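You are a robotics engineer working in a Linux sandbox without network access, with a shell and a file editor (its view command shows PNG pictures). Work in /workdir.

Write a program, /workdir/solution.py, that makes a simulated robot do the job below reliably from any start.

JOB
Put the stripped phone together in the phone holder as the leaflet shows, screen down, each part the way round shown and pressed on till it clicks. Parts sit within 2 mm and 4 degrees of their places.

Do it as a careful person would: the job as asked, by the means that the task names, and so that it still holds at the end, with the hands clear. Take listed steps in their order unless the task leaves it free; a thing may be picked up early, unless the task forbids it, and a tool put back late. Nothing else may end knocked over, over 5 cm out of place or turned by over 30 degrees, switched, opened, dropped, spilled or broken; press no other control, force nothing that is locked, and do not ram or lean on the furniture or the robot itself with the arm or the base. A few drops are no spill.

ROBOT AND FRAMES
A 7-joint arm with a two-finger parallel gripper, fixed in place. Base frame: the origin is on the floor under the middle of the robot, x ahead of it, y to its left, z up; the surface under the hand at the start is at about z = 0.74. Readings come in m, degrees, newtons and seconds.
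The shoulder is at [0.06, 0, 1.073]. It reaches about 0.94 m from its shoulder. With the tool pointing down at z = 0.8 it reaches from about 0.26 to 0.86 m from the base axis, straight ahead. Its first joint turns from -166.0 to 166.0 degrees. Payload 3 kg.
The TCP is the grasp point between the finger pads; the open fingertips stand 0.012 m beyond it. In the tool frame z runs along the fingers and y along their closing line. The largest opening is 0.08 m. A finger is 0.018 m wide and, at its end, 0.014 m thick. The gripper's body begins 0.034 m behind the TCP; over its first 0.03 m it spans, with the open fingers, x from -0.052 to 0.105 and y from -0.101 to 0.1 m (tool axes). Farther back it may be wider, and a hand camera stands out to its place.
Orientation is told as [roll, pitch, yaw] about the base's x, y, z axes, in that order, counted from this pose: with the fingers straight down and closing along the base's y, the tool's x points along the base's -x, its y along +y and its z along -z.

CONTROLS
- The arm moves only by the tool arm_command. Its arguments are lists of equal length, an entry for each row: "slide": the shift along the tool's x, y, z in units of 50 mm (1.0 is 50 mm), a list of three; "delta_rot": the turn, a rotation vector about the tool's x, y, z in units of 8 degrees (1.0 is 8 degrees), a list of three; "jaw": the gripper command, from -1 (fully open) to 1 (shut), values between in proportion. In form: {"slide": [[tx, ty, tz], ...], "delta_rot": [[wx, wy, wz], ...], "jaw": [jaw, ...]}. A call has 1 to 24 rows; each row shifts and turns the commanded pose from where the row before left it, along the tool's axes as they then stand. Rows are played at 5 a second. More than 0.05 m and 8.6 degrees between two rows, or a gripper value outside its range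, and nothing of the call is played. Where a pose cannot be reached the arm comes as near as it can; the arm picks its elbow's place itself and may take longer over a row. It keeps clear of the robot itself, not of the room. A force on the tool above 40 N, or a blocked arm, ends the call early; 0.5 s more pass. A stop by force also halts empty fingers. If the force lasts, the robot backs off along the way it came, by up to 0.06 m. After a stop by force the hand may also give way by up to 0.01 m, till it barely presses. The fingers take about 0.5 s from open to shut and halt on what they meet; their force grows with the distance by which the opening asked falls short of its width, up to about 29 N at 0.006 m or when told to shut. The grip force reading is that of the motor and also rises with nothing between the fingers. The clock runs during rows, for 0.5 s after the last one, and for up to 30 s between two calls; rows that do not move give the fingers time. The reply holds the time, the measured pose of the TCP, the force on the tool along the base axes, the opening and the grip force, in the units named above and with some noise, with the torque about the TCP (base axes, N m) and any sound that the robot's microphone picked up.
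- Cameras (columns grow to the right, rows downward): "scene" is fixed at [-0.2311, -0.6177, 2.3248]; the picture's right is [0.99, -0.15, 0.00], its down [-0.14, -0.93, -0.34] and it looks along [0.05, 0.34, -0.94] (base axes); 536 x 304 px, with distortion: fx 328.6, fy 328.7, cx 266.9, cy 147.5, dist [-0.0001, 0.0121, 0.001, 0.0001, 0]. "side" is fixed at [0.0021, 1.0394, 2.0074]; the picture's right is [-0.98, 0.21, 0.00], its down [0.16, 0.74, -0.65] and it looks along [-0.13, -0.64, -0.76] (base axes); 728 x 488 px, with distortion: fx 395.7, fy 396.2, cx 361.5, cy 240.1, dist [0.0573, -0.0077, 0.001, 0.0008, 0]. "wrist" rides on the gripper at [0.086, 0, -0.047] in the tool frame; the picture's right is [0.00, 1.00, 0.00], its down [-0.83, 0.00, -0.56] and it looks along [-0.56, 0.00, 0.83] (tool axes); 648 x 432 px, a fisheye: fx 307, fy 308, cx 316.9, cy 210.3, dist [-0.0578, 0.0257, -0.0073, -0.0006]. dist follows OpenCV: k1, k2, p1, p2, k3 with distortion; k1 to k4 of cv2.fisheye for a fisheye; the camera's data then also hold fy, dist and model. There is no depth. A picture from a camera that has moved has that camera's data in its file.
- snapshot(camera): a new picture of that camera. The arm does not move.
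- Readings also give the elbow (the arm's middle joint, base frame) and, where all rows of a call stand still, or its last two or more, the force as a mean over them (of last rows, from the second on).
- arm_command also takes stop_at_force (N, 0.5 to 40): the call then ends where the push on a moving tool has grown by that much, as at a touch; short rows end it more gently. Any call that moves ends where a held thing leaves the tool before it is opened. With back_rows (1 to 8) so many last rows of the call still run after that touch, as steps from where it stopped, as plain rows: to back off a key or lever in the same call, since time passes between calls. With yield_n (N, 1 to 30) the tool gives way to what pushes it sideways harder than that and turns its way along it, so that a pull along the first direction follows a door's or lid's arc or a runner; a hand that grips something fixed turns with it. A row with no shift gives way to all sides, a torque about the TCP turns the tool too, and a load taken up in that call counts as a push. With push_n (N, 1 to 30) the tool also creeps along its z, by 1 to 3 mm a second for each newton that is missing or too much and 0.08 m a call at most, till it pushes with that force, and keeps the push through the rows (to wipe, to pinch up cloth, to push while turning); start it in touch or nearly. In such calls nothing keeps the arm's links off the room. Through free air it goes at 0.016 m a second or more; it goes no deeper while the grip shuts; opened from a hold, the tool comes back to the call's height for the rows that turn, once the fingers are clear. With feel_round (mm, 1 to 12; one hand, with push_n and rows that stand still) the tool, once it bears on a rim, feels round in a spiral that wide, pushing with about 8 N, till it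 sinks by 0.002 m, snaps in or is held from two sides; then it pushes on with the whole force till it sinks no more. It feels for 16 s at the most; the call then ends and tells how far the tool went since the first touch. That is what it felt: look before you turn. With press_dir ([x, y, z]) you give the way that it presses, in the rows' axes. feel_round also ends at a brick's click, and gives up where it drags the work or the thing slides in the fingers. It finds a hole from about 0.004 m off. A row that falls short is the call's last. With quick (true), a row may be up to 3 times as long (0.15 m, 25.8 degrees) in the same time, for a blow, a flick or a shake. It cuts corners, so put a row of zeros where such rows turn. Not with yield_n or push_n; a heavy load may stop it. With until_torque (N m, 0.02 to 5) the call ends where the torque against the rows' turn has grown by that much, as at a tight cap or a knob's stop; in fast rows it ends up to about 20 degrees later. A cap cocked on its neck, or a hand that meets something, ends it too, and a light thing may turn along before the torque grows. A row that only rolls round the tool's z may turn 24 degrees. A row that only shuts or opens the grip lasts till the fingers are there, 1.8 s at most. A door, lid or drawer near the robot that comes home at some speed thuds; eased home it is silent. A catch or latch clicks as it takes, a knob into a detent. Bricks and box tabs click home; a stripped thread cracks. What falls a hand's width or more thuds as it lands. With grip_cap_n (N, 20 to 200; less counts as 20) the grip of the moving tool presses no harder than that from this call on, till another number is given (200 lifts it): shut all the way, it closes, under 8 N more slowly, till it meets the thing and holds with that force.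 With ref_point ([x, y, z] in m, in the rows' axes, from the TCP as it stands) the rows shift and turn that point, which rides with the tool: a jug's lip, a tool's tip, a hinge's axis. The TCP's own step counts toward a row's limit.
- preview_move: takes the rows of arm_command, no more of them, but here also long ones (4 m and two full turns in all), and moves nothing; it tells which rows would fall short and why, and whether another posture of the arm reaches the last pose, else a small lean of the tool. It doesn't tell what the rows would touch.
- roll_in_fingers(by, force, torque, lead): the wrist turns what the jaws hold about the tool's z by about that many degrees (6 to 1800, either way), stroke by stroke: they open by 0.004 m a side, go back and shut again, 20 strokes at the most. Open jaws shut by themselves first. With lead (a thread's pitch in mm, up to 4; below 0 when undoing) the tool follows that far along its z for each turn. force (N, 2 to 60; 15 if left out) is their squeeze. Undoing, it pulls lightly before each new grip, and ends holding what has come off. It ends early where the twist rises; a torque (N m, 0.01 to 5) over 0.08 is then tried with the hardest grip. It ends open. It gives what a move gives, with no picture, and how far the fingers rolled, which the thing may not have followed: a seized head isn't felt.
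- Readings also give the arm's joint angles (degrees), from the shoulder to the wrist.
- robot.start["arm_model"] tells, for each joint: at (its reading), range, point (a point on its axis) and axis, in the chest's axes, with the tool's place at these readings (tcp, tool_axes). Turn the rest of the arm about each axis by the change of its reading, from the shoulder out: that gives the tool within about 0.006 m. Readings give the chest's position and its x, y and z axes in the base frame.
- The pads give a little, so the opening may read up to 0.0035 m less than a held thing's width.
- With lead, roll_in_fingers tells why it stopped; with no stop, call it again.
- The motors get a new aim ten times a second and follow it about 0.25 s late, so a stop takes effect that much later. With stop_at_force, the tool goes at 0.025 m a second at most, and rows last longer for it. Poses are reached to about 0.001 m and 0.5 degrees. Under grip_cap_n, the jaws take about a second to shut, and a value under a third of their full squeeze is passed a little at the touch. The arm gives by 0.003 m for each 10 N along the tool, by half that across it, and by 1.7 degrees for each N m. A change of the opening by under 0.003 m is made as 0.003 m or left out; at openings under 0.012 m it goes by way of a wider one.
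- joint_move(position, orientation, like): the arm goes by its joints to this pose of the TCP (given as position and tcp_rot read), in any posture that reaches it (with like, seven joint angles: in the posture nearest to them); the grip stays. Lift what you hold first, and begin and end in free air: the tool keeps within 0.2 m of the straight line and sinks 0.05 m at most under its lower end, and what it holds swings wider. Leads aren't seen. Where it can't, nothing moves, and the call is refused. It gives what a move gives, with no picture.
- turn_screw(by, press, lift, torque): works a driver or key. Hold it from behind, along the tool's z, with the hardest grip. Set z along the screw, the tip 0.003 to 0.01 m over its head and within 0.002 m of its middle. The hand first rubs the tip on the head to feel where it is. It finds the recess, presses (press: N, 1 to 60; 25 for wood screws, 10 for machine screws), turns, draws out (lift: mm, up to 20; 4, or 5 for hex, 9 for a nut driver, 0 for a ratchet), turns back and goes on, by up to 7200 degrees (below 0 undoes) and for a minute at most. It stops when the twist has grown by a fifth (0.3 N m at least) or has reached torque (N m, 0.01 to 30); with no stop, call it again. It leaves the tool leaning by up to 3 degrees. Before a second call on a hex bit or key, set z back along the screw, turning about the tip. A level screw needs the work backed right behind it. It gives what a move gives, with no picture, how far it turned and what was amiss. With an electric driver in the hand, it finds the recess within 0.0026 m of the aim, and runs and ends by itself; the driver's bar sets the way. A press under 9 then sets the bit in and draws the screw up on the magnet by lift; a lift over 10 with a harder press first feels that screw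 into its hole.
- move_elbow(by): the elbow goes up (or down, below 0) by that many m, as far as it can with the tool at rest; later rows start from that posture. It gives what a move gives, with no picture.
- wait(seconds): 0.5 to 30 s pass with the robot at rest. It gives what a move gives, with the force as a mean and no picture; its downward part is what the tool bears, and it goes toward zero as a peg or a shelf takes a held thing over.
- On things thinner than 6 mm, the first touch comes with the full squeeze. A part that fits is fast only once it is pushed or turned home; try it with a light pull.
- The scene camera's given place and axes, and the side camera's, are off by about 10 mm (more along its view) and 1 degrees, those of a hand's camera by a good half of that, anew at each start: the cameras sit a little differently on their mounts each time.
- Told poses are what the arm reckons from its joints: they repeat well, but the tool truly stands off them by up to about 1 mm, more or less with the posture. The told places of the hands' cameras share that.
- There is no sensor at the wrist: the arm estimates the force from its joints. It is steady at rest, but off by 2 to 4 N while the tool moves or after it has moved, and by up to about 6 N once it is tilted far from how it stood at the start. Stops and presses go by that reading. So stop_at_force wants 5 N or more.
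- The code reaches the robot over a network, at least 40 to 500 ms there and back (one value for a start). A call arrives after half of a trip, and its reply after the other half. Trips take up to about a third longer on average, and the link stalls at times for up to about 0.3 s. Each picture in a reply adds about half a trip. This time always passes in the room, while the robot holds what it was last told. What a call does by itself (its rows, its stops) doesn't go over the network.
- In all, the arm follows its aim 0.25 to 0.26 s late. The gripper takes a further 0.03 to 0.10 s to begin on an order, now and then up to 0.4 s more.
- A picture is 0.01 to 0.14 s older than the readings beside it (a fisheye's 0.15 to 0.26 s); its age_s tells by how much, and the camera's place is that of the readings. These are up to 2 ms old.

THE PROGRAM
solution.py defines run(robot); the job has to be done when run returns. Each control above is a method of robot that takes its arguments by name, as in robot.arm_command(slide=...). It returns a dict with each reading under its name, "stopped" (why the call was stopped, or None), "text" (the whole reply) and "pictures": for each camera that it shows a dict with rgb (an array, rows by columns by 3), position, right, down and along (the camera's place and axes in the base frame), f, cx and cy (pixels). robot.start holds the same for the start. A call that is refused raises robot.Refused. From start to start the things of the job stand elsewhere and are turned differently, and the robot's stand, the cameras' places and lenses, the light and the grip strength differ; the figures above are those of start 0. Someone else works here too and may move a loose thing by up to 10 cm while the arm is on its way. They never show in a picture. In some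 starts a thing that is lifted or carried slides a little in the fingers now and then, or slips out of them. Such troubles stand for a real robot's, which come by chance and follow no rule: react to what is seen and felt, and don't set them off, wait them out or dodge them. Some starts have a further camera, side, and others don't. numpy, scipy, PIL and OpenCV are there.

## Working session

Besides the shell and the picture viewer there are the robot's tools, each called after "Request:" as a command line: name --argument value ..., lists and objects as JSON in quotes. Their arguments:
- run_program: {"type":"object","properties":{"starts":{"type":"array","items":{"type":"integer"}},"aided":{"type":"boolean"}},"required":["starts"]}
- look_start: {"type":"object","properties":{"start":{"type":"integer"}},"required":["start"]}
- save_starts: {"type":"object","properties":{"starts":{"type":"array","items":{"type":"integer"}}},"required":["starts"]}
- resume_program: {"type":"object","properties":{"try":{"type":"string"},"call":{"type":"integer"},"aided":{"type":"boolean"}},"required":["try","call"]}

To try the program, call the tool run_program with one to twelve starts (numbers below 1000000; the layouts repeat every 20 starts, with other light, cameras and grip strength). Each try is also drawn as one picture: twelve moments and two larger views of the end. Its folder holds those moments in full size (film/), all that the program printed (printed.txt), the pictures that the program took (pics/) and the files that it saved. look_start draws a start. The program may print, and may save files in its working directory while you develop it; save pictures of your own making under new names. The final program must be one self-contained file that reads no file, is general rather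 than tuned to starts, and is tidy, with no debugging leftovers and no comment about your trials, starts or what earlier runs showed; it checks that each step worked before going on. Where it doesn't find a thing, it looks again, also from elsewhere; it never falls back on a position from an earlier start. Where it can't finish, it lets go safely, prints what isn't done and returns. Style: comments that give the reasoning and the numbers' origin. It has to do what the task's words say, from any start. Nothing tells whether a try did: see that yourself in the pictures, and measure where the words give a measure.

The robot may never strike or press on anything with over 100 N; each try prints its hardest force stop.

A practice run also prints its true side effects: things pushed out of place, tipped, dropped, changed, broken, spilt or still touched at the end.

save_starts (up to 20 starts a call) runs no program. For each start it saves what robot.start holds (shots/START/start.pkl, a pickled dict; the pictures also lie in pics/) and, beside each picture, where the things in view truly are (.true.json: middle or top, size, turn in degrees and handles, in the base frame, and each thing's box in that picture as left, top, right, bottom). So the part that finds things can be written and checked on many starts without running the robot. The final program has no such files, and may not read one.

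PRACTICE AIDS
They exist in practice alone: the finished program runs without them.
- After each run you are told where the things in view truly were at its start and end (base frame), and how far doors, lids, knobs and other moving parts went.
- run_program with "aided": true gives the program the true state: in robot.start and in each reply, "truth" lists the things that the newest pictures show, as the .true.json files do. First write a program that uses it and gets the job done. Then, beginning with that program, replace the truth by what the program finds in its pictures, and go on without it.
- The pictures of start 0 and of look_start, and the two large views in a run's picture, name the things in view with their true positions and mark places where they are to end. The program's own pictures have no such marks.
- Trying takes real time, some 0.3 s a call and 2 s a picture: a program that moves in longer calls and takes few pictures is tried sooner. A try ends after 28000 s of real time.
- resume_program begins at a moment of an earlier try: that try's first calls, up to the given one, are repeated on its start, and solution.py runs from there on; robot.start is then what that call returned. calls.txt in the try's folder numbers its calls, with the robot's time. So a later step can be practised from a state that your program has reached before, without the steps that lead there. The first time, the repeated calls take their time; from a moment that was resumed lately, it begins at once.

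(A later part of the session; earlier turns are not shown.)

Request:
run_program --starts '[200,201,202,203,204,205,206,207,208,209,210,211]'

```text
start 200: the program ran to its end; ended at 892 s after 520 calls; force stops 0; side effects: none; picture: runs/036_start200/film.png
truly, at the start (base frame, m): phone frame middle [0.456, -0.368, 0.754], turned -65.0 degrees; coin motor middle [0.449, 0.208, 0.753], turned -88.0 degrees; grilled earpiece middle [0.451, 0.166, 0.753], turned -88.0 degrees; headphone module middle [0.452, 0.124, 0.753], turned -88.0 degrees; phone main board middle [0.532, 0.193, 0.753], turned -88.0 degrees; square camera middle [0.454, 0.082, 0.754], turned -88.0 degrees; narrow charging board middle [0.535, 0.108, 0.753], turned -88.0 degrees; inner cover middle [0.624, 0.191, 0.753], turned -88.0 degrees; long loudspeaker middle [0.627, 0.111, 0.754], turned -88.0 degrees; flat battery middle [0.539, -0.329, 0.754], turned -65.0 degrees; phone back shell middle [0.622, -0.29, 0.755], turned -65.0 degrees; large parts rest middle [0.539, -0.329, 0.749], turned -65.0 degrees; worn thumb stick middle [0.648, -0.495, 0.753], turned -90.0 degrees
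truly, at the end (base frame, m): phone frame middle [0.578, -0.085, 0.76], turned -90.0 degrees; phone main board middle [0.578, -0.055, 0.762], turned -90.0 degrees; square camera middle [0.578, -0.049, 0.765], turned -91.0 degrees; narrow charging board middle [0.578, -0.138, 0.763], turned -89.0 degrees; inner cover middle [0.578, -0.048, 0.765], turned -90.0 degrees; long loudspeaker middle [0.578, -0.139, 0.764], turned -91.0 degrees; flat battery middle [0.578, -0.101, 0.763], turned -90.0 degrees; phone back shell middle [0.578, -0.085, 0.764], turned -90.0 degrees; phone leaflet middle [0.849, -0.094, 0.873], turned -93.0 degrees; small parts rest middle [0.543, 0.148, 0.748], turned -88.0 degrees; large parts rest middle [0.539, -0.329, 0.749], turned -65.0 degrees; small plug middle [0.553, 0.285, 0.744], turned -90.0 degrees; worn thumb stick middle [0.648, -0.495, 0.753], turned -90.0 degrees; blue phone middle [0.696, 0.33, 0.769], turned -90.0 degrees
frame: the arm stopped: stopped in row 4: the held thing left the tool; the commanded pose is now the measured one
The phone is put together.

start 201: the program ran to its end; ended at 859 s after 493 calls; force stops 0; side effects: none; picture: runs/036_start201/film.png
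truly, at the start (base frame, m): phone frame middle [0.553, 0.176, 0.754], turned -36.0 degrees; coin motor middle [0.198, 0.578, 0.753], turned -50.0 degrees; grilled earpiece middle [0.225, 0.546, 0.753], turned -50.0 degrees; headphone module middle [0.252, 0.513, 0.753], turned -50.0 degrees; phone main board middle [0.273, 0.617, 0.753], turned -50.0 degrees; square camera middle [0.279, 0.481, 0.754], turned -50.0 degrees; narrow charging board middle [0.327, 0.551, 0.753], turned -50.0 degrees; inner cover middle [0.347, 0.672, 0.753], turned -50.0 degrees; long loudspeaker middle [0.398, 0.61, 0.754], turned -50.0 degrees; flat battery middle [0.607, 0.25, 0.754], turned -36.0 degrees; phone back shell middle [0.661, 0.324, 0.755], turned -36.0 degrees; charging lead middle [0.084, 0.628, 0.742]; small parts rest middle [0.309, 0.589, 0.748], turned -50.0 degrees; small plug middle [0.189, 0.663, 0.744], turned -45.0 degrees; large plug middle [0.119, 0.735, 0.744], turned -45.0 degrees
truly, at the end (base frame, m): phone frame middle [0.469, 0.42, 0.76], turned -45.0 degrees; phone main board middle [0.448, 0.441, 0.762], turned -45.0 degrees; square camera middle [0.443, 0.445, 0.765], turned -46.0 degrees; narrow charging board middle [0.506, 0.382, 0.763], turned -46.0 degrees; inner cover middle [0.442, 0.446, 0.765], turned -45.0 degrees; long loudspeaker middle [0.507, 0.382, 0.764], turned -45.0 degrees; flat battery middle [0.48, 0.409, 0.763], turned -45.0 degrees; phone back shell middle [0.469, 0.42, 0.764], turned -45.0 degrees; large parts rest middle [0.607, 0.25, 0.749], turned -36.0 degrees; small parts rest middle [0.309, 0.589, 0.748], turned -50.0 degrees; phone leaflet middle [0.733, 0.58, 0.873], turned -58.0 degrees; small plug middle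 [0.189, 0.663, 0.744], turned -45.0 degrees; worn thumb stick middle [0.808, 0.179, 0.753], turned -45.0 degrees; blue phone middle [0.258, 0.796, 0.769], turned -45.0 degrees
The phone is put together.

start 202: the program ran to its end; ended at 831 s after 484 calls; force stops 0; side effects: none; picture: runs/036_start202/film.png
truly, at the start (base frame, m): phone frame middle [0.503, 0.145, 0.754], turned -65.0 degrees; coin motor middle [0.171, 0.481, 0.753], turned -34.0 degrees; grilled earpiece middle [0.206, 0.457, 0.753], turned -34.0 degrees; headphone module middle [0.24, 0.434, 0.753], turned -34.0 degrees; phone main board middle [0.232, 0.539, 0.753], turned -34.0 degrees; square camera middle [0.275, 0.41, 0.754], turned -34.0 degrees; narrow charging board middle [0.303, 0.49, 0.753], turned -34.0 degrees; inner cover middle [0.289, 0.612, 0.753], turned -34.0 degrees; long loudspeaker middle [0.355, 0.566, 0.754], turned -34.0 degrees; flat battery middle [0.587, 0.184, 0.754], turned -65.0 degrees; phone back shell middle [0.67, 0.222, 0.755], turned -65.0 degrees; large parts rest middle [0.587, 0.184, 0.749], turned -65.0 degrees
truly, at the end (base frame, m): phone frame middle [0.433, 0.385, 0.76], turned -45.0 degrees; phone main board middle [0.412, 0.406, 0.762], turned -45.0 degrees; square camera middle [0.408, 0.41, 0.765], turned -46.0 degrees; narrow charging board middle [0.471, 0.347, 0.763], turned -45.0 degrees; inner cover middle [0.407, 0.411, 0.765], turned -45.0 degrees; long loudspeaker middle [0.471, 0.347, 0.764], turned -45.0 degrees; flat battery middle [0.444, 0.374, 0.763], turned -45.0 degrees; phone back shell middle [0.433, 0.385, 0.764], turned -45.0 degrees; small parts rest middle [0.275, 0.521,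 0.748], turned -34.0 degrees; phone leaflet middle [0.67, 0.531, 0.873], turned -36.0 degrees; large parts rest middle [0.587, 0.184, 0.749], turned -65.0 degrees; small plug middle [0.154, 0.628, 0.744], turned -45.0 degrees; worn thumb stick middle [0.773, 0.144, 0.753], turned -45.0 degrees; blue phone middle [0.223, 0.761, 0.769], turned -45.0 degrees
The phone is put together.

start 203: the program ran to its end; ended at 805 s after 499 calls; force stops 0; side effects: none; picture: runs/036_start203/film.png
truly, at the start (base frame, m): phone frame middle [0.569, 0.145, 0.754], turned -44.0 degrees; phone main board middle [0.297, 0.535, 0.753], turned -35.0 degrees; narrow charging board middle [0.366, 0.486, 0.753], turned -35.0 degrees; inner cover middle [0.353, 0.608, 0.753], turned -35.0 degrees; long loudspeaker middle [0.419, 0.562, 0.754], turned -35.0 degrees; flat battery middle [0.634, 0.211, 0.754], turned -44.0 degrees; phone back shell middle [0.698, 0.277, 0.755], turned -44.0 degrees; charging lead middle [0.119, 0.593, 0.742]; small plug middle [0.224, 0.628, 0.744], turned -45.0 degrees; small parts rest middle [0.339, 0.517, 0.748], turned -35.0 degrees; large plug middle [0.155, 0.699, 0.744], turned -45.0 degrees; charging lead middle [0.006, 0.706, 0.742]
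truly, at the end (base frame, m): phone frame middle [0.504, 0.384, 0.76], turned -45.0 degrees; phone main board middle [0.483, 0.405, 0.762], turned -45.0 degrees; square camera middle [0.479, 0.41, 0.765], turned -46.0 degrees; narrow charging board middle [0.542, 0.347, 0.763], turned -45.0 degrees; inner cover middle [0.478, 0.411, 0.765], turned -45.0 degrees; long loudspeaker middle [0.542, 0.347, 0.764], turned -44.0 degrees; flat battery middle [0.515, 0.373, 0.763], turned -45.0 degrees; phone back shell middle [0.504, 0.384, 0.764], turned -45.0 degrees; large parts rest middle [0.634, 0.211, 0.749], turned -44.0 degrees; small parts rest middle [0.339, 0.517, 0.748], turned -35.0 degrees; phone leaflet middle [0.727, 0.522, 0.873], turned -44.0 degrees; small plug middle [0.224, 0.628, 0.744], turned -45.0 degrees; worn thumb stick middle [0.844, 0.144, 0.753], turned -45.0 degrees; blue phone middle [0.294, 0.761, 0.769], turned -45.0 degrees
The phone is put together.

start 204: the program ran to its end; ended at 838 s after 501 calls; force stops 0; side effects: none; picture: runs/036_start204/film.png
truly, at the start (base frame, m): phone frame middle [0.58, 0.124, 0.754], turned -54.0 degrees; coin motor middle [0.227, 0.443, 0.753], turned -33.0 degrees; grilled earpiece middle [0.262, 0.42, 0.753], turned -33.0 degrees; headphone module middle [0.297, 0.397, 0.753], turned -33.0 degrees; phone main board middle [0.287, 0.502, 0.753], turned -33.0 degrees; square camera middle [0.332, 0.374, 0.754], turned -33.0 degrees; narrow charging board middle [0.358, 0.456, 0.753], turned -33.0 degrees; inner cover middle [0.341, 0.577, 0.753], turned -33.0 degrees; long loudspeaker middle [0.408, 0.533, 0.754], turned -33.0 degrees; flat battery middle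 [0.654, 0.178, 0.754], turned -54.0 degrees; phone back shell middle [0.729, 0.232, 0.755], turned -54.0 degrees; small parts rest middle [0.33, 0.486, 0.748], turned -33.0 degrees
truly, at the end (base frame, m): phone frame middle [0.505, 0.384, 0.76], turned -45.0 degrees; phone main board middle [0.483, 0.405, 0.762], turned -44.0 degrees; square camera middle [0.479, 0.409, 0.765], turned -46.0 degrees; narrow charging board middle [0.542, 0.347, 0.763], turned -45.0 degrees; inner cover middle [0.478, 0.411, 0.765], turned -45.0 degrees; long loudspeaker middle [0.542, 0.346, 0.764], turned -45.0 degrees; flat battery middle [0.516, 0.373, 0.763], turned -45.0 degrees; phone back shell middle [0.505, 0.384, 0.764], turned -45.0 degrees; small parts rest middle [0.33, 0.486, 0.748], turned -33.0 degrees; large parts rest middle [0.654, 0.178, 0.749], turned -54.0 degrees; phone leaflet middle [0.695, 0.639, 0.873], turned -36.0 degrees; small plug middle [0.225, 0.628, 0.744], turned -45.0 degrees; worn thumb stick middle [0.844, 0.144, 0.753], turned -45.0 degrees; blue phone middle [0.294, 0.761, 0.769], turned -45.0 degrees
The phone is put together.

start 205: the program ran to its end; ended at 827 s after 518 calls; force stops 0; side effects: none; picture: runs/036_start205/film.png
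truly, at the start (base frame, m): phone frame middle [0.542, 0.262, 0.754], turned -68.0 degrees; coin motor middle [0.234, 0.641, 0.753], turned -57.0 degrees; grilled earpiece middle [0.257, 0.606, 0.753], turned -57.0 degrees; headphone module middle [0.279, 0.571, 0.753], turned -57.0 degrees; phone main board middle [0.312, 0.671, 0.753], turned -57.0 degrees; square camera middle [0.302, 0.536, 0.754], turned -57.0 degrees; narrow charging board middle [0.359, 0.599, 0.753], turned -57.0 degrees; inner cover middle [0.392, 0.717, 0.753], turned -57.0 degrees; long loudspeaker middle [0.436, 0.649, 0.754], turned -57.0 degrees; flat battery middle [0.627, 0.297, 0.754], turned -68.0 degrees; phone back shell middle [0.712, 0.331, 0.755], turned -68.0 degrees; large parts rest middle [0.627, 0.297, 0.749], turned -68.0 degrees
truly, at the end (base frame, m): phone frame middle [0.469, 0.491, 0.76], turned -45.0 degrees; phone main board middle [0.447, 0.512, 0.762], turned -45.0 degrees; square camera middle [0.443, 0.516, 0.765], turned -47.0 degrees; narrow charging board middle [0.506, 0.453, 0.763], turned -45.0 degrees; inner cover middle [0.442, 0.517, 0.765], turned -45.0 degrees; long loudspeaker middle [0.506, 0.453, 0.764], turned -45.0 degrees; flat battery middle [0.48, 0.48, 0.763], turned -45.0 degrees; phone back shell middle [0.469, 0.491, 0.764], turned -45.0 degrees; small parts rest middle [0.345, 0.638, 0.748], turned -57.0 degrees; large parts rest middle [0.627, 0.297, 0.749], turned -68.0 degrees; phone leaflet middle [0.699, 0.706, 0.873], turned -55.0 degrees; small plug middle [0.189, 0.734, 0.744], turned -45.0 degrees; worn thumb stick middle [0.808, 0.25, 0.753], turned -45.0 degrees; blue phone middle [0.258, 0.867, 0.769], turned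 -45.0 degrees
The phone is put together.

start 206: the program ran to its end; ended at 915 s after 510 calls; force stops 0; side effects: none; picture: runs/036_start206/film.png
truly, at the start (base frame, m): phone frame middle [0.458, 0.148, 0.754], turned -45.0 degrees; coin motor middle [0.16, 0.5, 0.753], turned -52.0 degrees; grilled earpiece middle [0.186, 0.467, 0.753], turned -52.0 degrees; headphone module middle [0.212, 0.434, 0.753], turned -52.0 degrees; phone main board middle [0.236, 0.536, 0.753], turned -52.0 degrees; square camera middle [0.238, 0.401, 0.754], turned -52.0 degrees; narrow charging board middle [0.288, 0.47, 0.753], turned -52.0 degrees; inner cover middle [0.311, 0.59, 0.753], turned -52.0 degrees; long loudspeaker middle [0.361, 0.526, 0.754], turned -52.0 degrees; flat battery middle [0.523, 0.213, 0.754], turned -45.0 degrees; phone back shell middle [0.588, 0.278, 0.755], turned -45.0 degrees; charging lead middle [0.049, 0.593, 0.742]; charging lead middle [-0.065, 0.706, 0.742]; large plug middle [0.084, 0.699, 0.744], turned -45.0 degrees; small plug middle [0.154, 0.628, 0.744], turned -45.0 degrees; small plug middle [0.041, 0.741, 0.744], turned -45.0 degrees
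truly, at the end (base frame, m): phone frame middle [0.434, 0.384, 0.76], turned -45.0 degrees; phone main board middle [0.412, 0.405, 0.762], turned -45.0 degrees; square camera middle [0.408, 0.41, 0.765], turned -45.0 degrees; narrow charging board middle [0.471, 0.347, 0.763], turned -43.0 degrees; inner cover middle [0.407, 0.411, 0.765], turned -45.0 degrees; long loudspeaker middle [0.471, 0.347, 0.764], turned -45.0 degrees; flat battery middle [0.445, 0.373, 0.763], turned -45.0 degrees; phone back shell middle [0.434, 0.384, 0.764], turned -45.0 degrees; large parts rest middle [0.523, 0.213, 0.749], turned -45.0 degrees; small parts rest middle [0.271, 0.507, 0.748], turned -52.0 degrees; phone leaflet middle [0.577, 0.648, 0.873], turned -38.0 degrees; small plug middle [0.154, 0.628, 0.744], turned -45.0 degrees; worn thumb stick middle [0.773, 0.144, 0.753], turned -45.0 degrees; blue phone middle [0.223, 0.761, 0.769], turned -45.0 degrees
The phone is put together.

start 207: the program ran to its end; ended at 886 s after 494 calls; force stops 0; side effects: none; picture: runs/036_start207/film.png
truly, at the start (base frame, m): phone frame middle [0.572, 0.125, 0.754], turned -47.0 degrees; coin motor middle [0.197, 0.508, 0.753], turned -51.0 degrees; grilled earpiece middle [0.224, 0.476, 0.753], turned -51.0 degrees; headphone module middle [0.25, 0.443, 0.753], turned -51.0 degrees; phone main board middle [0.272, 0.546, 0.753], turned -51.0 degrees; square camera middle [0.277, 0.411, 0.754], turned -51.0 degrees; narrow charging board middle [0.326, 0.481, 0.753], turned -51.0 degrees; inner cover middle [0.346, 0.601, 0.753], turned -51.0 degrees; long loudspeaker middle [0.397, 0.539, 0.754], turned -51.0 degrees; flat battery middle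 [0.639, 0.188, 0.754], turned -47.0 degrees; phone back shell middle [0.706, 0.251, 0.755], turned -47.0 degrees; large parts rest middle [0.639, 0.188, 0.749], turned -47.0 degrees
truly, at the end (base frame, m): phone frame middle [0.469, 0.349, 0.76], turned -45.0 degrees; phone main board middle [0.448, 0.37, 0.762], turned -45.0 degrees; square camera middle [0.443, 0.374, 0.765], turned -46.0 degrees; narrow charging board middle [0.506, 0.312, 0.763], turned -45.0 degrees; inner cover middle [0.442, 0.376, 0.765], turned -45.0 degrees; long loudspeaker middle [0.506, 0.312, 0.764], turned -45.0 degrees; flat battery middle [0.48, 0.338, 0.763], turned -45.0 degrees; phone back shell middle [0.469, 0.349, 0.764], turned -45.0 degrees; small parts rest middle [0.308, 0.518, 0.748], turned -51.0 degrees; large parts rest middle [0.639, 0.188, 0.749], turned -47.0 degrees; phone leaflet middle [0.696, 0.571, 0.873], turned -36.0 degrees; small plug middle [0.189, 0.592, 0.744], turned -45.0 degrees; worn thumb stick middle [0.808, 0.108, 0.753], turned -45.0 degrees; blue phone middle [0.259, 0.725, 0.769], turned -45.0 degrees
The phone is put together.

start 208: the program ran to its end; ended at 792 s after 480 calls; force stops 0; side effects: none; picture: runs/036_start208/film.png
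truly, at the start (base frame, m): phone frame middle [0.542, 0.022, 0.754], turned -56.0 degrees; coin motor middle [0.204, 0.425, 0.753], turned -42.0 degrees; grilled earpiece middle [0.235, 0.397, 0.753], turned -42.0 degrees; headphone module middle [0.266, 0.369, 0.753], turned -42.0 degrees; phone main board middle [0.273, 0.474, 0.753], turned -42.0 degrees; square camera middle [0.297, 0.341, 0.754], turned -42.0 degrees; narrow charging board middle [0.336, 0.417, 0.753], turned -42.0 degrees; inner cover middle [0.338, 0.539, 0.753], turned -42.0 degrees; long loudspeaker middle [0.398, 0.485, 0.754], turned -42.0 degrees; flat battery middle [0.618, 0.073, 0.754], turned -56.0 degrees; phone back shell middle [0.695, 0.124, 0.755], turned -56.0 degrees; small plug middle [0.189, 0.522, 0.744], turned -45.0 degrees; charging lead middle [0.084, 0.487, 0.742]; large plug middle [0.119, 0.593, 0.744], turned -45.0 degrees; small plug middle [0.076, 0.635, 0.744], turned -45.0 degrees; blue phone middle [0.259, 0.655, 0.769], turned -45.0 degrees
truly, at the end (base frame, m): phone frame middle [0.469, 0.278, 0.76], turned -45.0 degrees; phone main board middle [0.448, 0.299, 0.762], turned -45.0 degrees; square camera middle [0.443, 0.304, 0.765], turned -45.0 degrees; narrow charging board middle [0.506, 0.241, 0.763], turned -45.0 degrees; inner cover middle [0.442, 0.305, 0.765], turned -45.0 degrees; long loudspeaker middle [0.507, 0.241, 0.764], turned -45.0 degrees; flat battery middle [0.48, 0.267, 0.763], turned -45.0 degrees; phone back shell middle [0.469, 0.278, 0.764], turned -45.0 degrees; phone leaflet middle [0.671, 0.455, 0.873], turned -49.0 degrees; small parts rest middle [0.313, 0.451, 0.748], turned -42.0 degrees; large parts rest middle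 [0.618, 0.073, 0.749], turned -56.0 degrees; small plug middle [0.189, 0.522, 0.744], turned -45.0 degrees; worn thumb stick middle [0.808, 0.037, 0.753], turned -45.0 degrees; blue phone middle [0.259, 0.655, 0.769], turned -45.0 degrees
The phone is put together.

start 209: the program ran to its end; ended at 2872 s after 1382 calls; force stops 0; side effects: none; picture: runs/036_start209/film.png
truly, at the start (base frame, m): phone frame middle [0.624, 0.264, 0.754], turned -53.0 degrees; coin motor middle [0.281, 0.588, 0.753], turned -61.0 degrees; grilled earpiece middle [0.301, 0.551, 0.753], turned -61.0 degrees; headphone module middle [0.321, 0.515, 0.753], turned -61.0 degrees; phone main board middle [0.361, 0.612, 0.753], turned -61.0 degrees; square camera middle [0.342, 0.478, 0.754], turned -61.0 degrees; narrow charging board middle [0.402, 0.538, 0.753], turned -61.0 degrees; inner cover middle [0.444, 0.652, 0.753], turned -61.0 degrees; long loudspeaker middle [0.483, 0.582, 0.754], turned -61.0 degrees; flat battery middle [0.698, 0.319, 0.754], turned -53.0 degrees; phone back shell middle [0.772, 0.374, 0.755], turned -53.0 degrees; large parts rest middle [0.698, 0.319, 0.749], turned -53.0 degrees; small parts rest middle [0.392, 0.577, 0.748], turned -61.0 degrees
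truly, at the end (base frame, m): phone frame middle [0.575, 0.455, 0.76], turned -45.0 degrees; coin motor middle [0.281, 0.588, 0.753], turned -61.0 degrees; grilled earpiece middle [0.538, 0.493, 0.764], turned -26.0 degrees; headphone module middle [0.549, 0.505, 0.763], turned -45.0 degrees; phone main board middle [0.361, 0.612, 0.753], turned -61.0 degrees; square camera middle [0.342, 0.478, 0.754], turned -61.0 degrees; narrow charging board middle [0.402, 0.538, 0.753], turned -61.0 degrees; inner cover middle [0.444, 0.652, 0.753], turned -61.0 degrees; long loudspeaker middle [0.483, 0.582, 0.754], turned -61.0 degrees; flat battery middle [0.698, 0.319, 0.754], turned -53.0 degrees; phone back shell middle [0.772, 0.374, 0.755], turned -53.0 degrees; large parts rest middle [0.698, 0.319, 0.749], turned -53.0 degrees; worn thumb stick middle [0.914, 0.214, 0.753], turned -45.0 degrees; worn thumb stick middle [0.96, 0.168, 0.753], turned -45.0 degrees; new thumb stick middle [1.016, 0.037, 0.766], turned -45.0 degrees; controller faceplate middle [1.034, 0.023, 0.761], turned -45.0 degrees
earpiece: it has not gone home
earpiece: it is not between the fingers
earpiece: it is not between the fingers
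earpiece: it is not between the fingers
earpiece: it is not between the fingers
earpiece: it is not between the fingers
earpiece: it is not between the fingers
earpiece: it is not between the fingers
earpiece: it is not between the fingers
earpiece: it is not between the fingers
earpiece: it is not between the fingers
earpiece: it is not between the fingers
Stopped, since the earpiece is not to be found. Not put in: earpiece, coin motor, main board, camera, charging board, inner cover, loudspeaker, battery, back shell.

start 210: the program ran to its end; ended at 831 s after 485 calls; force stops 0; side effects: none; picture: runs/036_start210/film.png
truly, at the start (base frame, m): phone frame middle [0.644, 0.143, 0.754], turned -32.0 degrees; coin motor middle [0.301, 0.541, 0.753], turned -60.0 degrees; grilled earpiece middle [0.322, 0.505, 0.753], turned -60.0 degrees; headphone module middle [0.343, 0.468, 0.753], turned -60.0 degrees; phone main board middle [0.381, 0.567, 0.753], turned -60.0 degrees; square camera middle [0.364, 0.432, 0.754], turned -60.0 degrees; narrow charging board middle [0.424, 0.493, 0.753], turned -60.0 degrees; inner cover middle [0.463, 0.608, 0.753], turned -60.0 degrees; long loudspeaker middle [0.503, 0.539, 0.754], turned -60.0 degrees; flat battery middle [0.692, 0.221, 0.754], turned -32.0 degrees; phone back shell middle [0.741, 0.299, 0.755], turned -32.0 degrees; large parts rest middle [0.692, 0.221, 0.749], turned -32.0 degrees; small parts rest middle [0.412, 0.533, 0.748], turned -60.0 degrees
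truly, at the end (base frame, m): phone frame middle [0.575, 0.384, 0.76], turned -45.0 degrees; phone main board middle [0.554, 0.405, 0.762], turned -45.0 degrees; square camera middle [0.549, 0.41, 0.765], turned -45.0 degrees; narrow charging board middle [0.612, 0.347, 0.763], turned -45.0 degrees; inner cover middle [0.548, 0.411, 0.765], turned -45.0 degrees; long loudspeaker middle [0.613, 0.347, 0.764], turned -46.0 degrees; flat battery middle [0.586, 0.373, 0.763], turned -45.0 degrees; phone back shell middle [0.575, 0.384, 0.764], turned -45.0 degrees; large parts rest middle [0.692, 0.221, 0.749], turned -32.0 degrees; small parts rest middle [0.412, 0.533, 0.748], turned -60.0 degrees; phone leaflet middle [0.85, 0.524, 0.873], turned -58.0 degrees; small plug middle [0.295, 0.628, 0.744], turned -45.0 degrees; worn thumb stick middle [0.914, 0.144, 0.753], turned -45.0 degrees; blue phone middle [0.365, 0.761, 0.769], turned -45.0 degrees
The phone is put together.

start 211: the program ran to its end; ended at 817 s after 496 calls; force stops 0; side effects: none; picture: runs/036_start211/film.png
truly, at the start (base frame, m): phone frame middle [0.456, 0.183, 0.754], turned -44.0 degrees; coin motor middle [0.122, 0.486, 0.753], turned -32.0 degrees; grilled earpiece middle [0.158, 0.463, 0.753], turned -32.0 degrees; headphone module middle [0.193, 0.441, 0.753], turned -32.0 degrees; phone main board middle [0.181, 0.546, 0.753], turned -32.0 degrees; square camera middle [0.229, 0.419, 0.754], turned -32.0 degrees; narrow charging board middle [0.253, 0.501, 0.753], turned -32.0 degrees; inner cover middle [0.233, 0.621, 0.753], turned -32.0 degrees; long loudspeaker middle [0.302, 0.579, 0.754], turned -32.0 degrees; flat battery middle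 [0.52, 0.249, 0.754], turned -44.0 degrees; phone back shell middle [0.584, 0.316, 0.755], turned -44.0 degrees; phone leaflet middle [0.601, 0.545, 0.873], turned -44.0 degrees; small parts rest middle [0.224, 0.53, 0.748], turned -32.0 degrees; large parts rest middle [0.52, 0.249, 0.749], turned -44.0 degrees
truly, at the end (base frame, m): phone frame middle [0.363, 0.384, 0.76], turned -45.0 degrees; phone main board middle [0.342, 0.406, 0.762], turned -44.0 degrees; square camera middle [0.337, 0.41, 0.765], turned -45.0 degrees; narrow charging board middle [0.4, 0.347, 0.763], turned -46.0 degrees; inner cover middle [0.336, 0.411, 0.765], turned -45.0 degrees; long loudspeaker middle [0.4, 0.347, 0.764], turned -45.0 degrees; flat battery middle [0.374, 0.373, 0.763], turned -45.0 degrees; phone back shell middle [0.363, 0.384, 0.764], turned -45.0 degrees; small parts rest middle [0.224, 0.53, 0.748], turned -32.0 degrees; large parts rest middle [0.52, 0.249, 0.749], turned -44.0 degrees; phone leaflet middle [0.601, 0.545, 0.873], turned -44.0 degrees; small plug middle [0.083, 0.628, 0.744], turned -45.0 degrees; worn thumb stick middle [0.702, 0.144, 0.753], turned -45.0 degrees; blue phone middle [0.153, 0.761, 0.769], turned -45.0 degrees
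The phone is put together.
```

```bash
cd /workdir && ls runs/036_start209 && ls runs/036_start209/pics | wc -l && ls runs/036_start209/pics | head -60 && sed -n 1,200p runs/036_start209/calls.txt | cut -c1-150 | sed -n 95,200p
```

```text
calls.txt
film
film.png
pics
printed.txt
solution.py
884
000_scene.json
000_scene.png
000_side.json
000_side.png
000_wrist.json
000_wrist.png
003_wrist.json
003_wrist.png
005_wrist.json
005_wrist.png
008_wrist.json
008_wrist.png
011_wrist.json
011_wrist.png
014_wrist.json
014_wrist.png
017_wrist.json
017_wrist.png
020_wrist.json
020_wrist.png
022_wrist.json
022_wrist.png
024_wrist.json
024_wrist.png
028_wrist.json
028_wrist.png
032_wrist.json
032_wrist.png
051_wrist.json
051_wrist.png
054_wrist.json
054_wrist.png
056_wrist.json
056_wrist.png
068_wrist.json
068_wrist.png
074_wrist.json
074_wrist.png
092_wrist.json
092_wrist.png
1003_wrist.json
1003_wrist.png
1005_wrist.json
1005_wrist.png
1009_wrist.json
1009_wrist.png
1012_wrist.json
1012_wrist.png
1014_wrist.json
1014_wrist.png
1017_wrist.json
1017_wrist.png
1019_wrist.json
1019_wrist.png
1021_wrist.json
1021_wrist.png
1024_wrist.json
1024_wrist.png
1026_wrist.json
1026_wrist.png
95 175.3 s snapshot
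96 181.5 s arm_command
97 183.0 s arm_command
98 184.5 s arm_command
99 186.0 s arm_command
100 188.1 s arm_command
101 190.2 s arm_command
102 192.1 s arm_command
103 194.4 s arm_command
104 194.6 s snapshot
105 196.2 s arm_command
106 197.3 s arm_command
107 202.4 s arm_command
108 202.6 s snapshot
109 204.5 s arm_command
110 206.0 s arm_command
111 207.5 s arm_command
112 209.0 s arm_command
113 210.7 s arm_command
114 212.4 s arm_command
115 214.1 s arm_command
116 215.8 s arm_command
117 217.5 s arm_command
118 217.7 s snapshot
119 219.4 s arm_command
120 220.7 s arm_command
121 222.2 s arm_command
122 223.7 s arm_command
123 225.2 s arm_command
124 226.7 s arm_command
125 228.2 s arm_command
126 229.7 s arm_command
127 231.2 s arm_command
128 232.7 s arm_command
129 235.0 s arm_command
130 236.5 s arm_command
131 238.0 s arm_command
132 239.7 s arm_command
133 241.0 s arm_command
134 242.9 s arm_command
135 244.2 s arm_command
136 245.9 s arm_command
137 247.6 s arm_command
138 249.3 s arm_command
139 251.0 s arm_command
140 252.7 s arm_command
141 254.4 s arm_command
142 256.1 s arm_command
143 257.9 s arm_command
144 259.0 s arm_command
145 261.5 s arm_command
146 261.7 s snapshot
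147 264.0 s arm_command
148 264.2 s snapshot
149 266.4 s arm_command
150 267.9 s arm_command
151 269.4 s arm_command
152 270.9 s arm_command
153 272.4 s arm_command
154 273.9 s arm_command
155 275.4 s arm_command
156 276.9 s arm_command
157 279.0 s arm_command
158 281.1 s arm_command
159 283.0 s arm_command
160 285.9 s arm_command
161 286.1 s snapshot
162 287.7 s arm_command
163 288.8 s arm_command
164 294.1 s arm_command
165 294.3 s snapshot
166 296.1 s arm_command
167 297.8 s arm_command
168 299.5 s arm_command
169 301.2 s arm_command
170 302.9 s arm_command
171 304.6 s arm_command
172 304.8 s snapshot
173 307.1 s arm_command
174 308.4 s arm_command
175 309.9 s arm_command
176 311.4 s arm_command
177 313.3 s arm_command
178 314.8 s arm_command
179 316.3 s arm_command
180 317.8 s arm_command
181 319.3 s arm_command
182 320.8 s arm_command
183 323.1 s arm_command
184 324.6 s arm_command
185 326.3 s arm_command
186 327.6 s arm_command
187 329.3 s arm_command
188 331.0 s arm_command
189 332.7 s arm_command
190 334.4 s arm_command
191 336.1 s arm_command
192 337.8 s arm_command
193 339.5 s arm_command
194 341.2 s arm_command
195 342.9 s arm_command
196 344.6 s arm_command
197 346.3 s arm_command
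198 348.0 s arm_command
199 349.7 s arm_command
200 351.4 s arm_command
```

View /workdir/runs/036_start209/film.png

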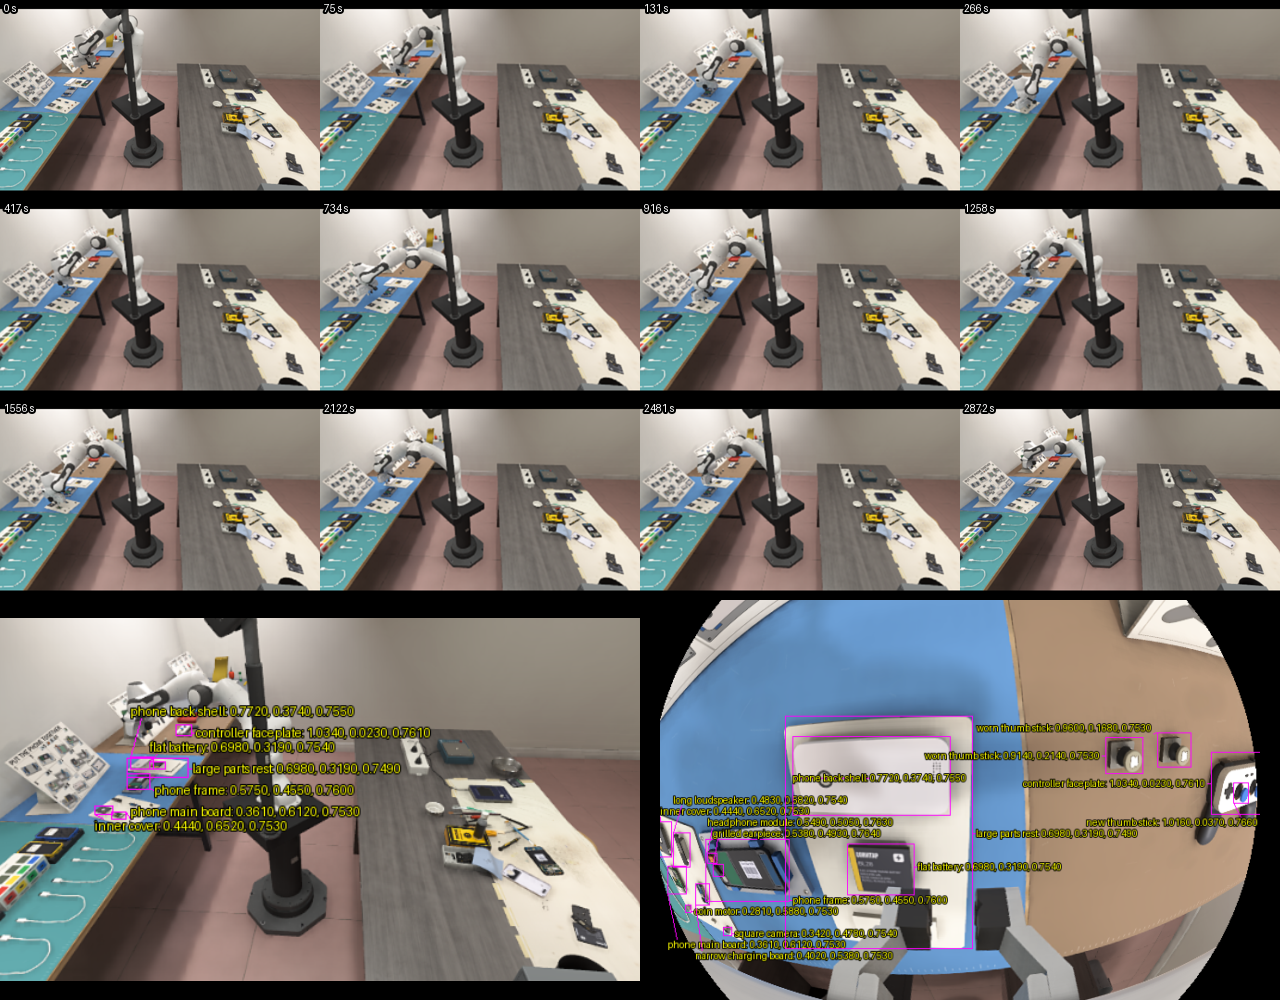

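```bash
cd /workdir && ls runs/036_start209/pics | grep 'wrist.png' | sort -n | sed -n 20,60p | tr '\n' ' ' && python - <<'EOF'
import cv2,glob,numpy as np,os
fs=sorted(glob.glob('/workdir/runs/036_start209/pics/*_wrist.png'),key=lambda f:int(os.path.basename(f).split('_')[0]))
ks=[int(os.path.basename(f).split('_')[0]) for f in fs]
sel=[f for f,k in zip(fs,ks) if 100<=k<=260][:12]
tiles=[]
for f in sel:
    im=cv2.imread(f)
    c=im[190:400,212:422]
    c=cv2.resize(c,None,fx=2,fy=2,interpolation=cv2.INTER_CUBIC)
    cv2.putText(c,os.path.basename(f),(5,20),0,0.6,(0,255,255),2)
    tiles.append(c)
while len(tiles)%4: tiles.append(tiles[0]*0)
cv2.imwrite('/tmp/m.png',np.vstack([np.hstack(tiles[i:i+4]) for i in range(0,len(tiles),4)]))
EOF
```

```text
112_wrist.png 115_wrist.png 117_wrist.png 119_wrist.png 130_wrist.png 135_wrist.png 146_wrist.png 177_wrist.png 179_wrist.png 194_wrist.png 198_wrist.png 206_wrist.png 245_wrist.png 247_wrist.png 251_wrist.png 253_wrist.png 256_wrist.png 258_wrist.png 261_wrist.png 263_wrist.png 266_wrist.png 268_wrist.png 273_wrist.png 275_wrist.png 278_wrist.png 280_wrist.png 282_wrist.png 286_wrist.png 288_wrist.png 290_wrist.png 293_wrist.png 295_wrist.png 298_wrist.png 301_wrist.png 303_wrist.png 305_wrist.png 308_wrist.png 311_wrist.png 313_wrist.png 315_wrist.png 318_wrist.png 
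```

View /tmp/m.png

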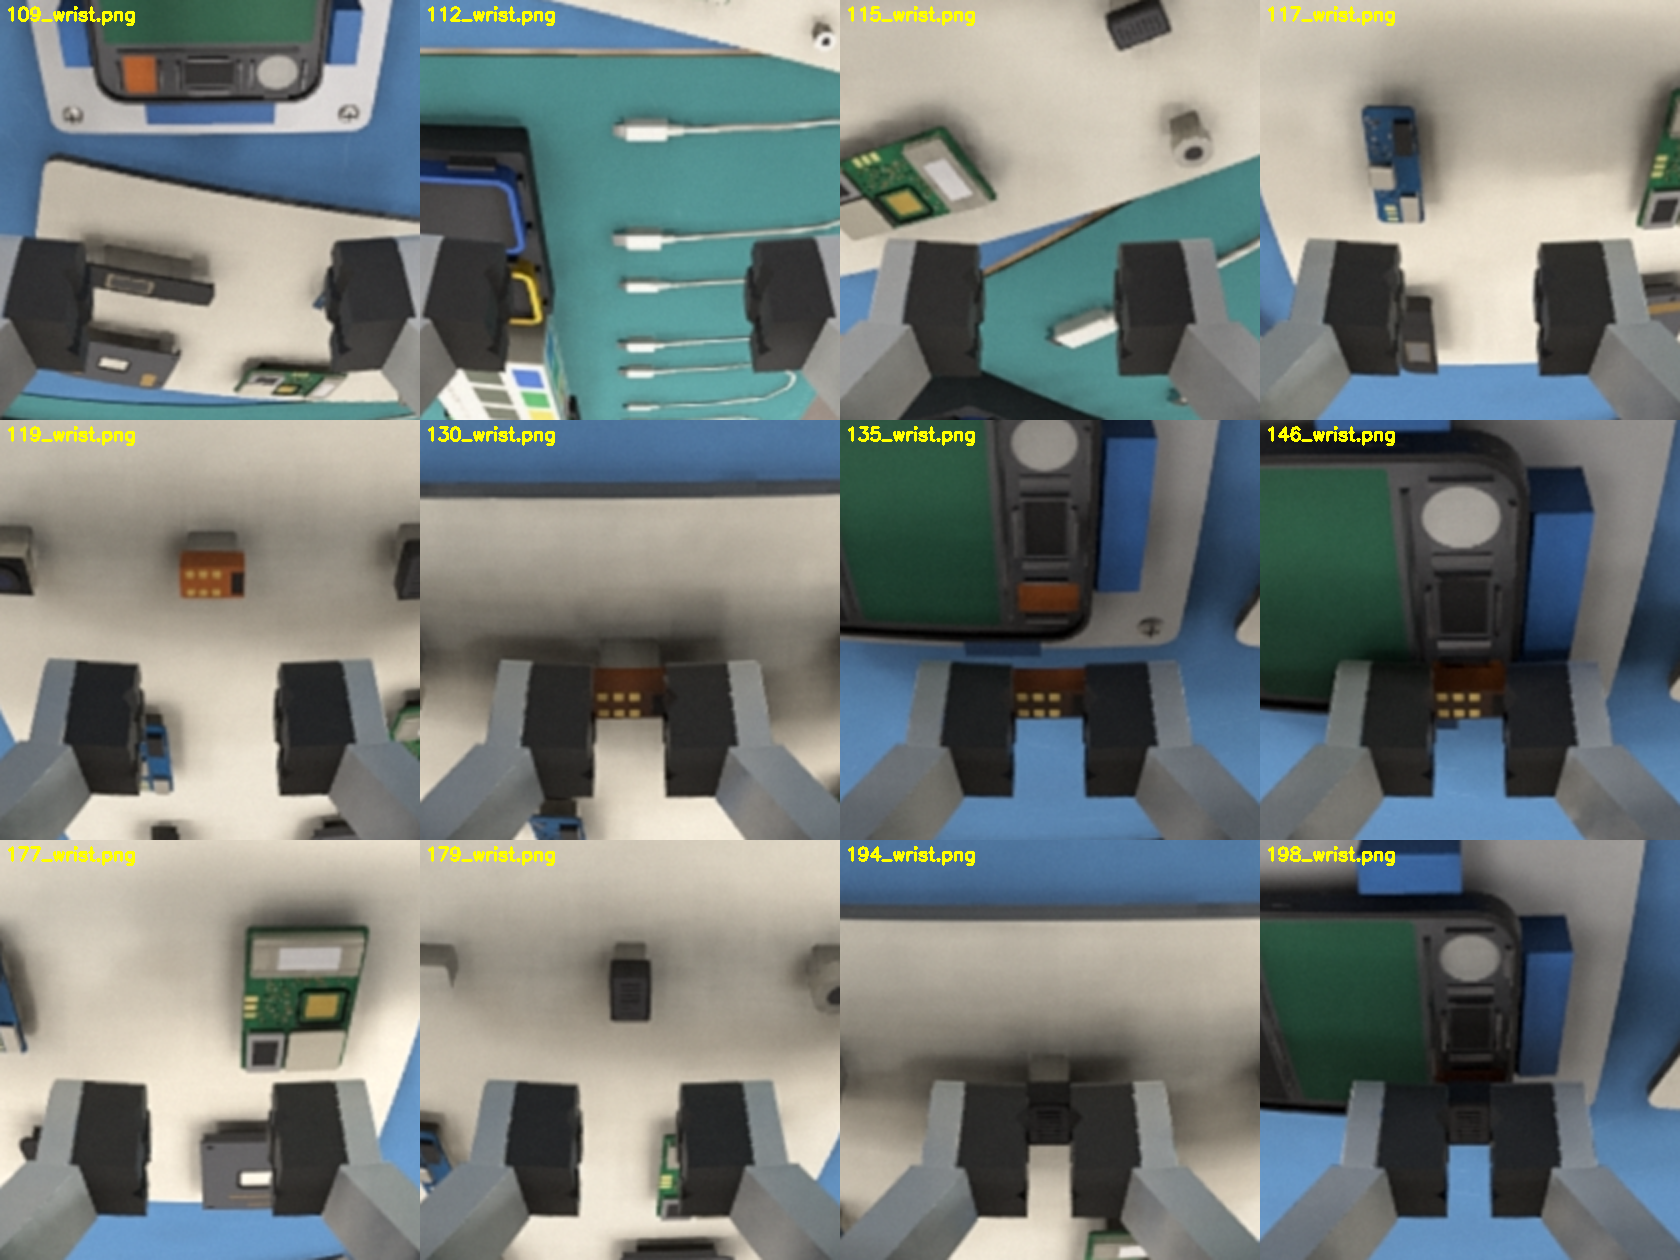

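```bash
cd /workdir && python - <<'EOF'
import cv2,glob,numpy as np,os
d='/workdir/runs/036_start209/pics/'
tiles=[]
for k,(y,x) in ((206,(250,317)),(245,(130,317)),(247,(240,317)),(251,(130,317)),(253,(240,317)),(256,(130,317))):
    im=cv2.imread(d+'%03d_wrist.png'%k)
    c=im[y-70:y+70,x-70:x+70].astype(np.float32)
    c=(255*(c/255)**0.6).astype(np.uint8)
    c=cv2.resize(c,None,fx=4,fy=4,interpolation=cv2.INTER_CUBIC)
    cv2.putText(c,str(k),(5,20),0,0.6,(0,255,255),2)
    tiles.append(c)
cv2.imwrite('/tmp/m.png',np.vstack([np.hstack(tiles[i:i+3]) for i in range(0,len(tiles),3)]))
EOF
cat runs/036_start209/pics/206_wrist.json | head -c 900; sed -n 200,225p runs/036_start209/calls.txt; head -5 runs/036_start209/calls.txt; cat dev/h_log.py
```

```text
{"position": [0.4777, 0.4328, 0.8221], "right": [-0.7077, 0.7066, -0.0017], "down": [0.5834, 0.5856, 0.5628], "along": [0.3986, 0.3973, -0.8265], "f": 307.0, "cx": 316.9, "cy": 210.3, "fy": 308.0, "dist": [-0.0578, 0.0257, -0.0073, -0.0006], "model": "fisheye", "age_s": 0.192}200 351.4 s arm_command
201 353.1 s arm_command
202 354.8 s arm_command
203 357.1 s arm_command
204 358.2 s arm_command
205 360.3 s arm_command
206 361.8 s arm_command
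207 363.3 s arm_command
208 363.4 s snapshot
209 366.0 s arm_command
210 366.2 s snapshot
211 369.2 s arm_command
212 371.5 s arm_command
213 371.7 s snapshot
214 374.2 s arm_command
215 374.4 s snapshot
216 377.3 s arm_command
217 380.0 s arm_command
218 380.2 s snapshot
219 387.5 s arm_command
220 387.7 s snapshot
221 392.4 s arm_command
222 392.6 s snapshot
223 397.2 s arm_command
224 397.4 s snapshot
225 400.0 s arm_command
1 5.0 s arm_command
2 5.2 s snapshot
3 7.7 s arm_command
4 7.9 s snapshot
5 10.8 s arm_command


# ======================= development harness =======================
import pickle as _pk, time as _time, traceback as _tb, sys as _sys
np.set_printoptions(precision=2, suppress=True, linewidth=200)
_LOG = open('log.txt', 'w'); _META = []; _T0 = _time.time()
def log(*a): print(*a, file=_LOG); _LOG.flush()
def ps(m): return '[%.1f %.1f %.1f | %.1f %.1f %.1f]' % (*m[:3, 3], *Rotation.from_matrix(m[:3, :3]).as_euler('xyz', degrees=True)[::-1])
class _Robot:
    def __init__(s, r): s.r = r; s.start = r.start; s.Refused = r.Refused; s.n = 0; s.truth = r.start.get('truth'); s.known = {}; s.note(s.truth)
    def note(s, truth):
        for t in truth or []:
            if 'size' not in t or any(k in t['name'] for k in ('thumb','plug','controller')): continue
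            new = (tuple(np.round(1e3 * np.array(t['centre']))), t['yaw'], t['tilt']); old = s.known.get(t['name'])
            if old and (norm(np.subtract(new[0], old[0])) > 0.5 or new[1:] != old[1:]): log('      truth', t['name'], [int(v) for v in new[0]], new[1:])
            s.known[t['name']] = new
    def __getattr__(s, name):
        def call(**kw):
            s.n += 1; r = getattr(s.r, name)(**kw)
            if name == 'snapshot': s.truth = r.get('truth'); s.note(s.truth)
            extra = [l for l in r['text'].split('\n') if l.split(':')[0] not in ('t','position','tcp_rot','force','moment','grip_width','grip_force','joint angles','elbow','chest position','chest axes','stops so far','mean force') and not l.startswith('joints allow')]
            if name != 'snapshot' and extra: log('      #%d %s: %s' % (s.n, name, ' | '.join(extra)))
            return r
        return call
_look = Arm.look
def _look2(s):
    v = _look(s); v.n = s.robot.n
    _META.append(dict(n=s.robot.n, tool=s.here, opening=s.opening, mount=s.mount, truth=s.robot.truth, label=s.__dict__.pop('label', _sys._getframe(2 if _sys._getframe(1).f_code.co_name == 'look_at' else 1).f_code.co_name), part=_STATE.get('part'), extra=s.__dict__.pop('extra', _STATE['job'].state(_STATE['P']) if 'job' in _STATE else {})))
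    _pk.dump(_META, open('meta.pkl', 'wb')); return v
Arm.look = _look2
_STATE = {}
_mp = Job.mount_part
def _mp2(s, part):
    _STATE.update(part=part.name, P=part, job=s); return _mp(s, part)
Job.mount_part = _mp2
_print = print
def print(*a, **k): _print(*a, **k) if k or str(a[0]).startswith(('EXC', 'Stopped', 'The phone')) else None
_run = run
def run(robot):
    robot = _Robot(robot)
    try: _run(robot)
    except Exception: log(_tb.format_exc()); print('EXC', _tb.format_exc().splitlines()[-1])
    log('calls', robot.n, 'time %.0f' % (_time.time() - _T0))
```

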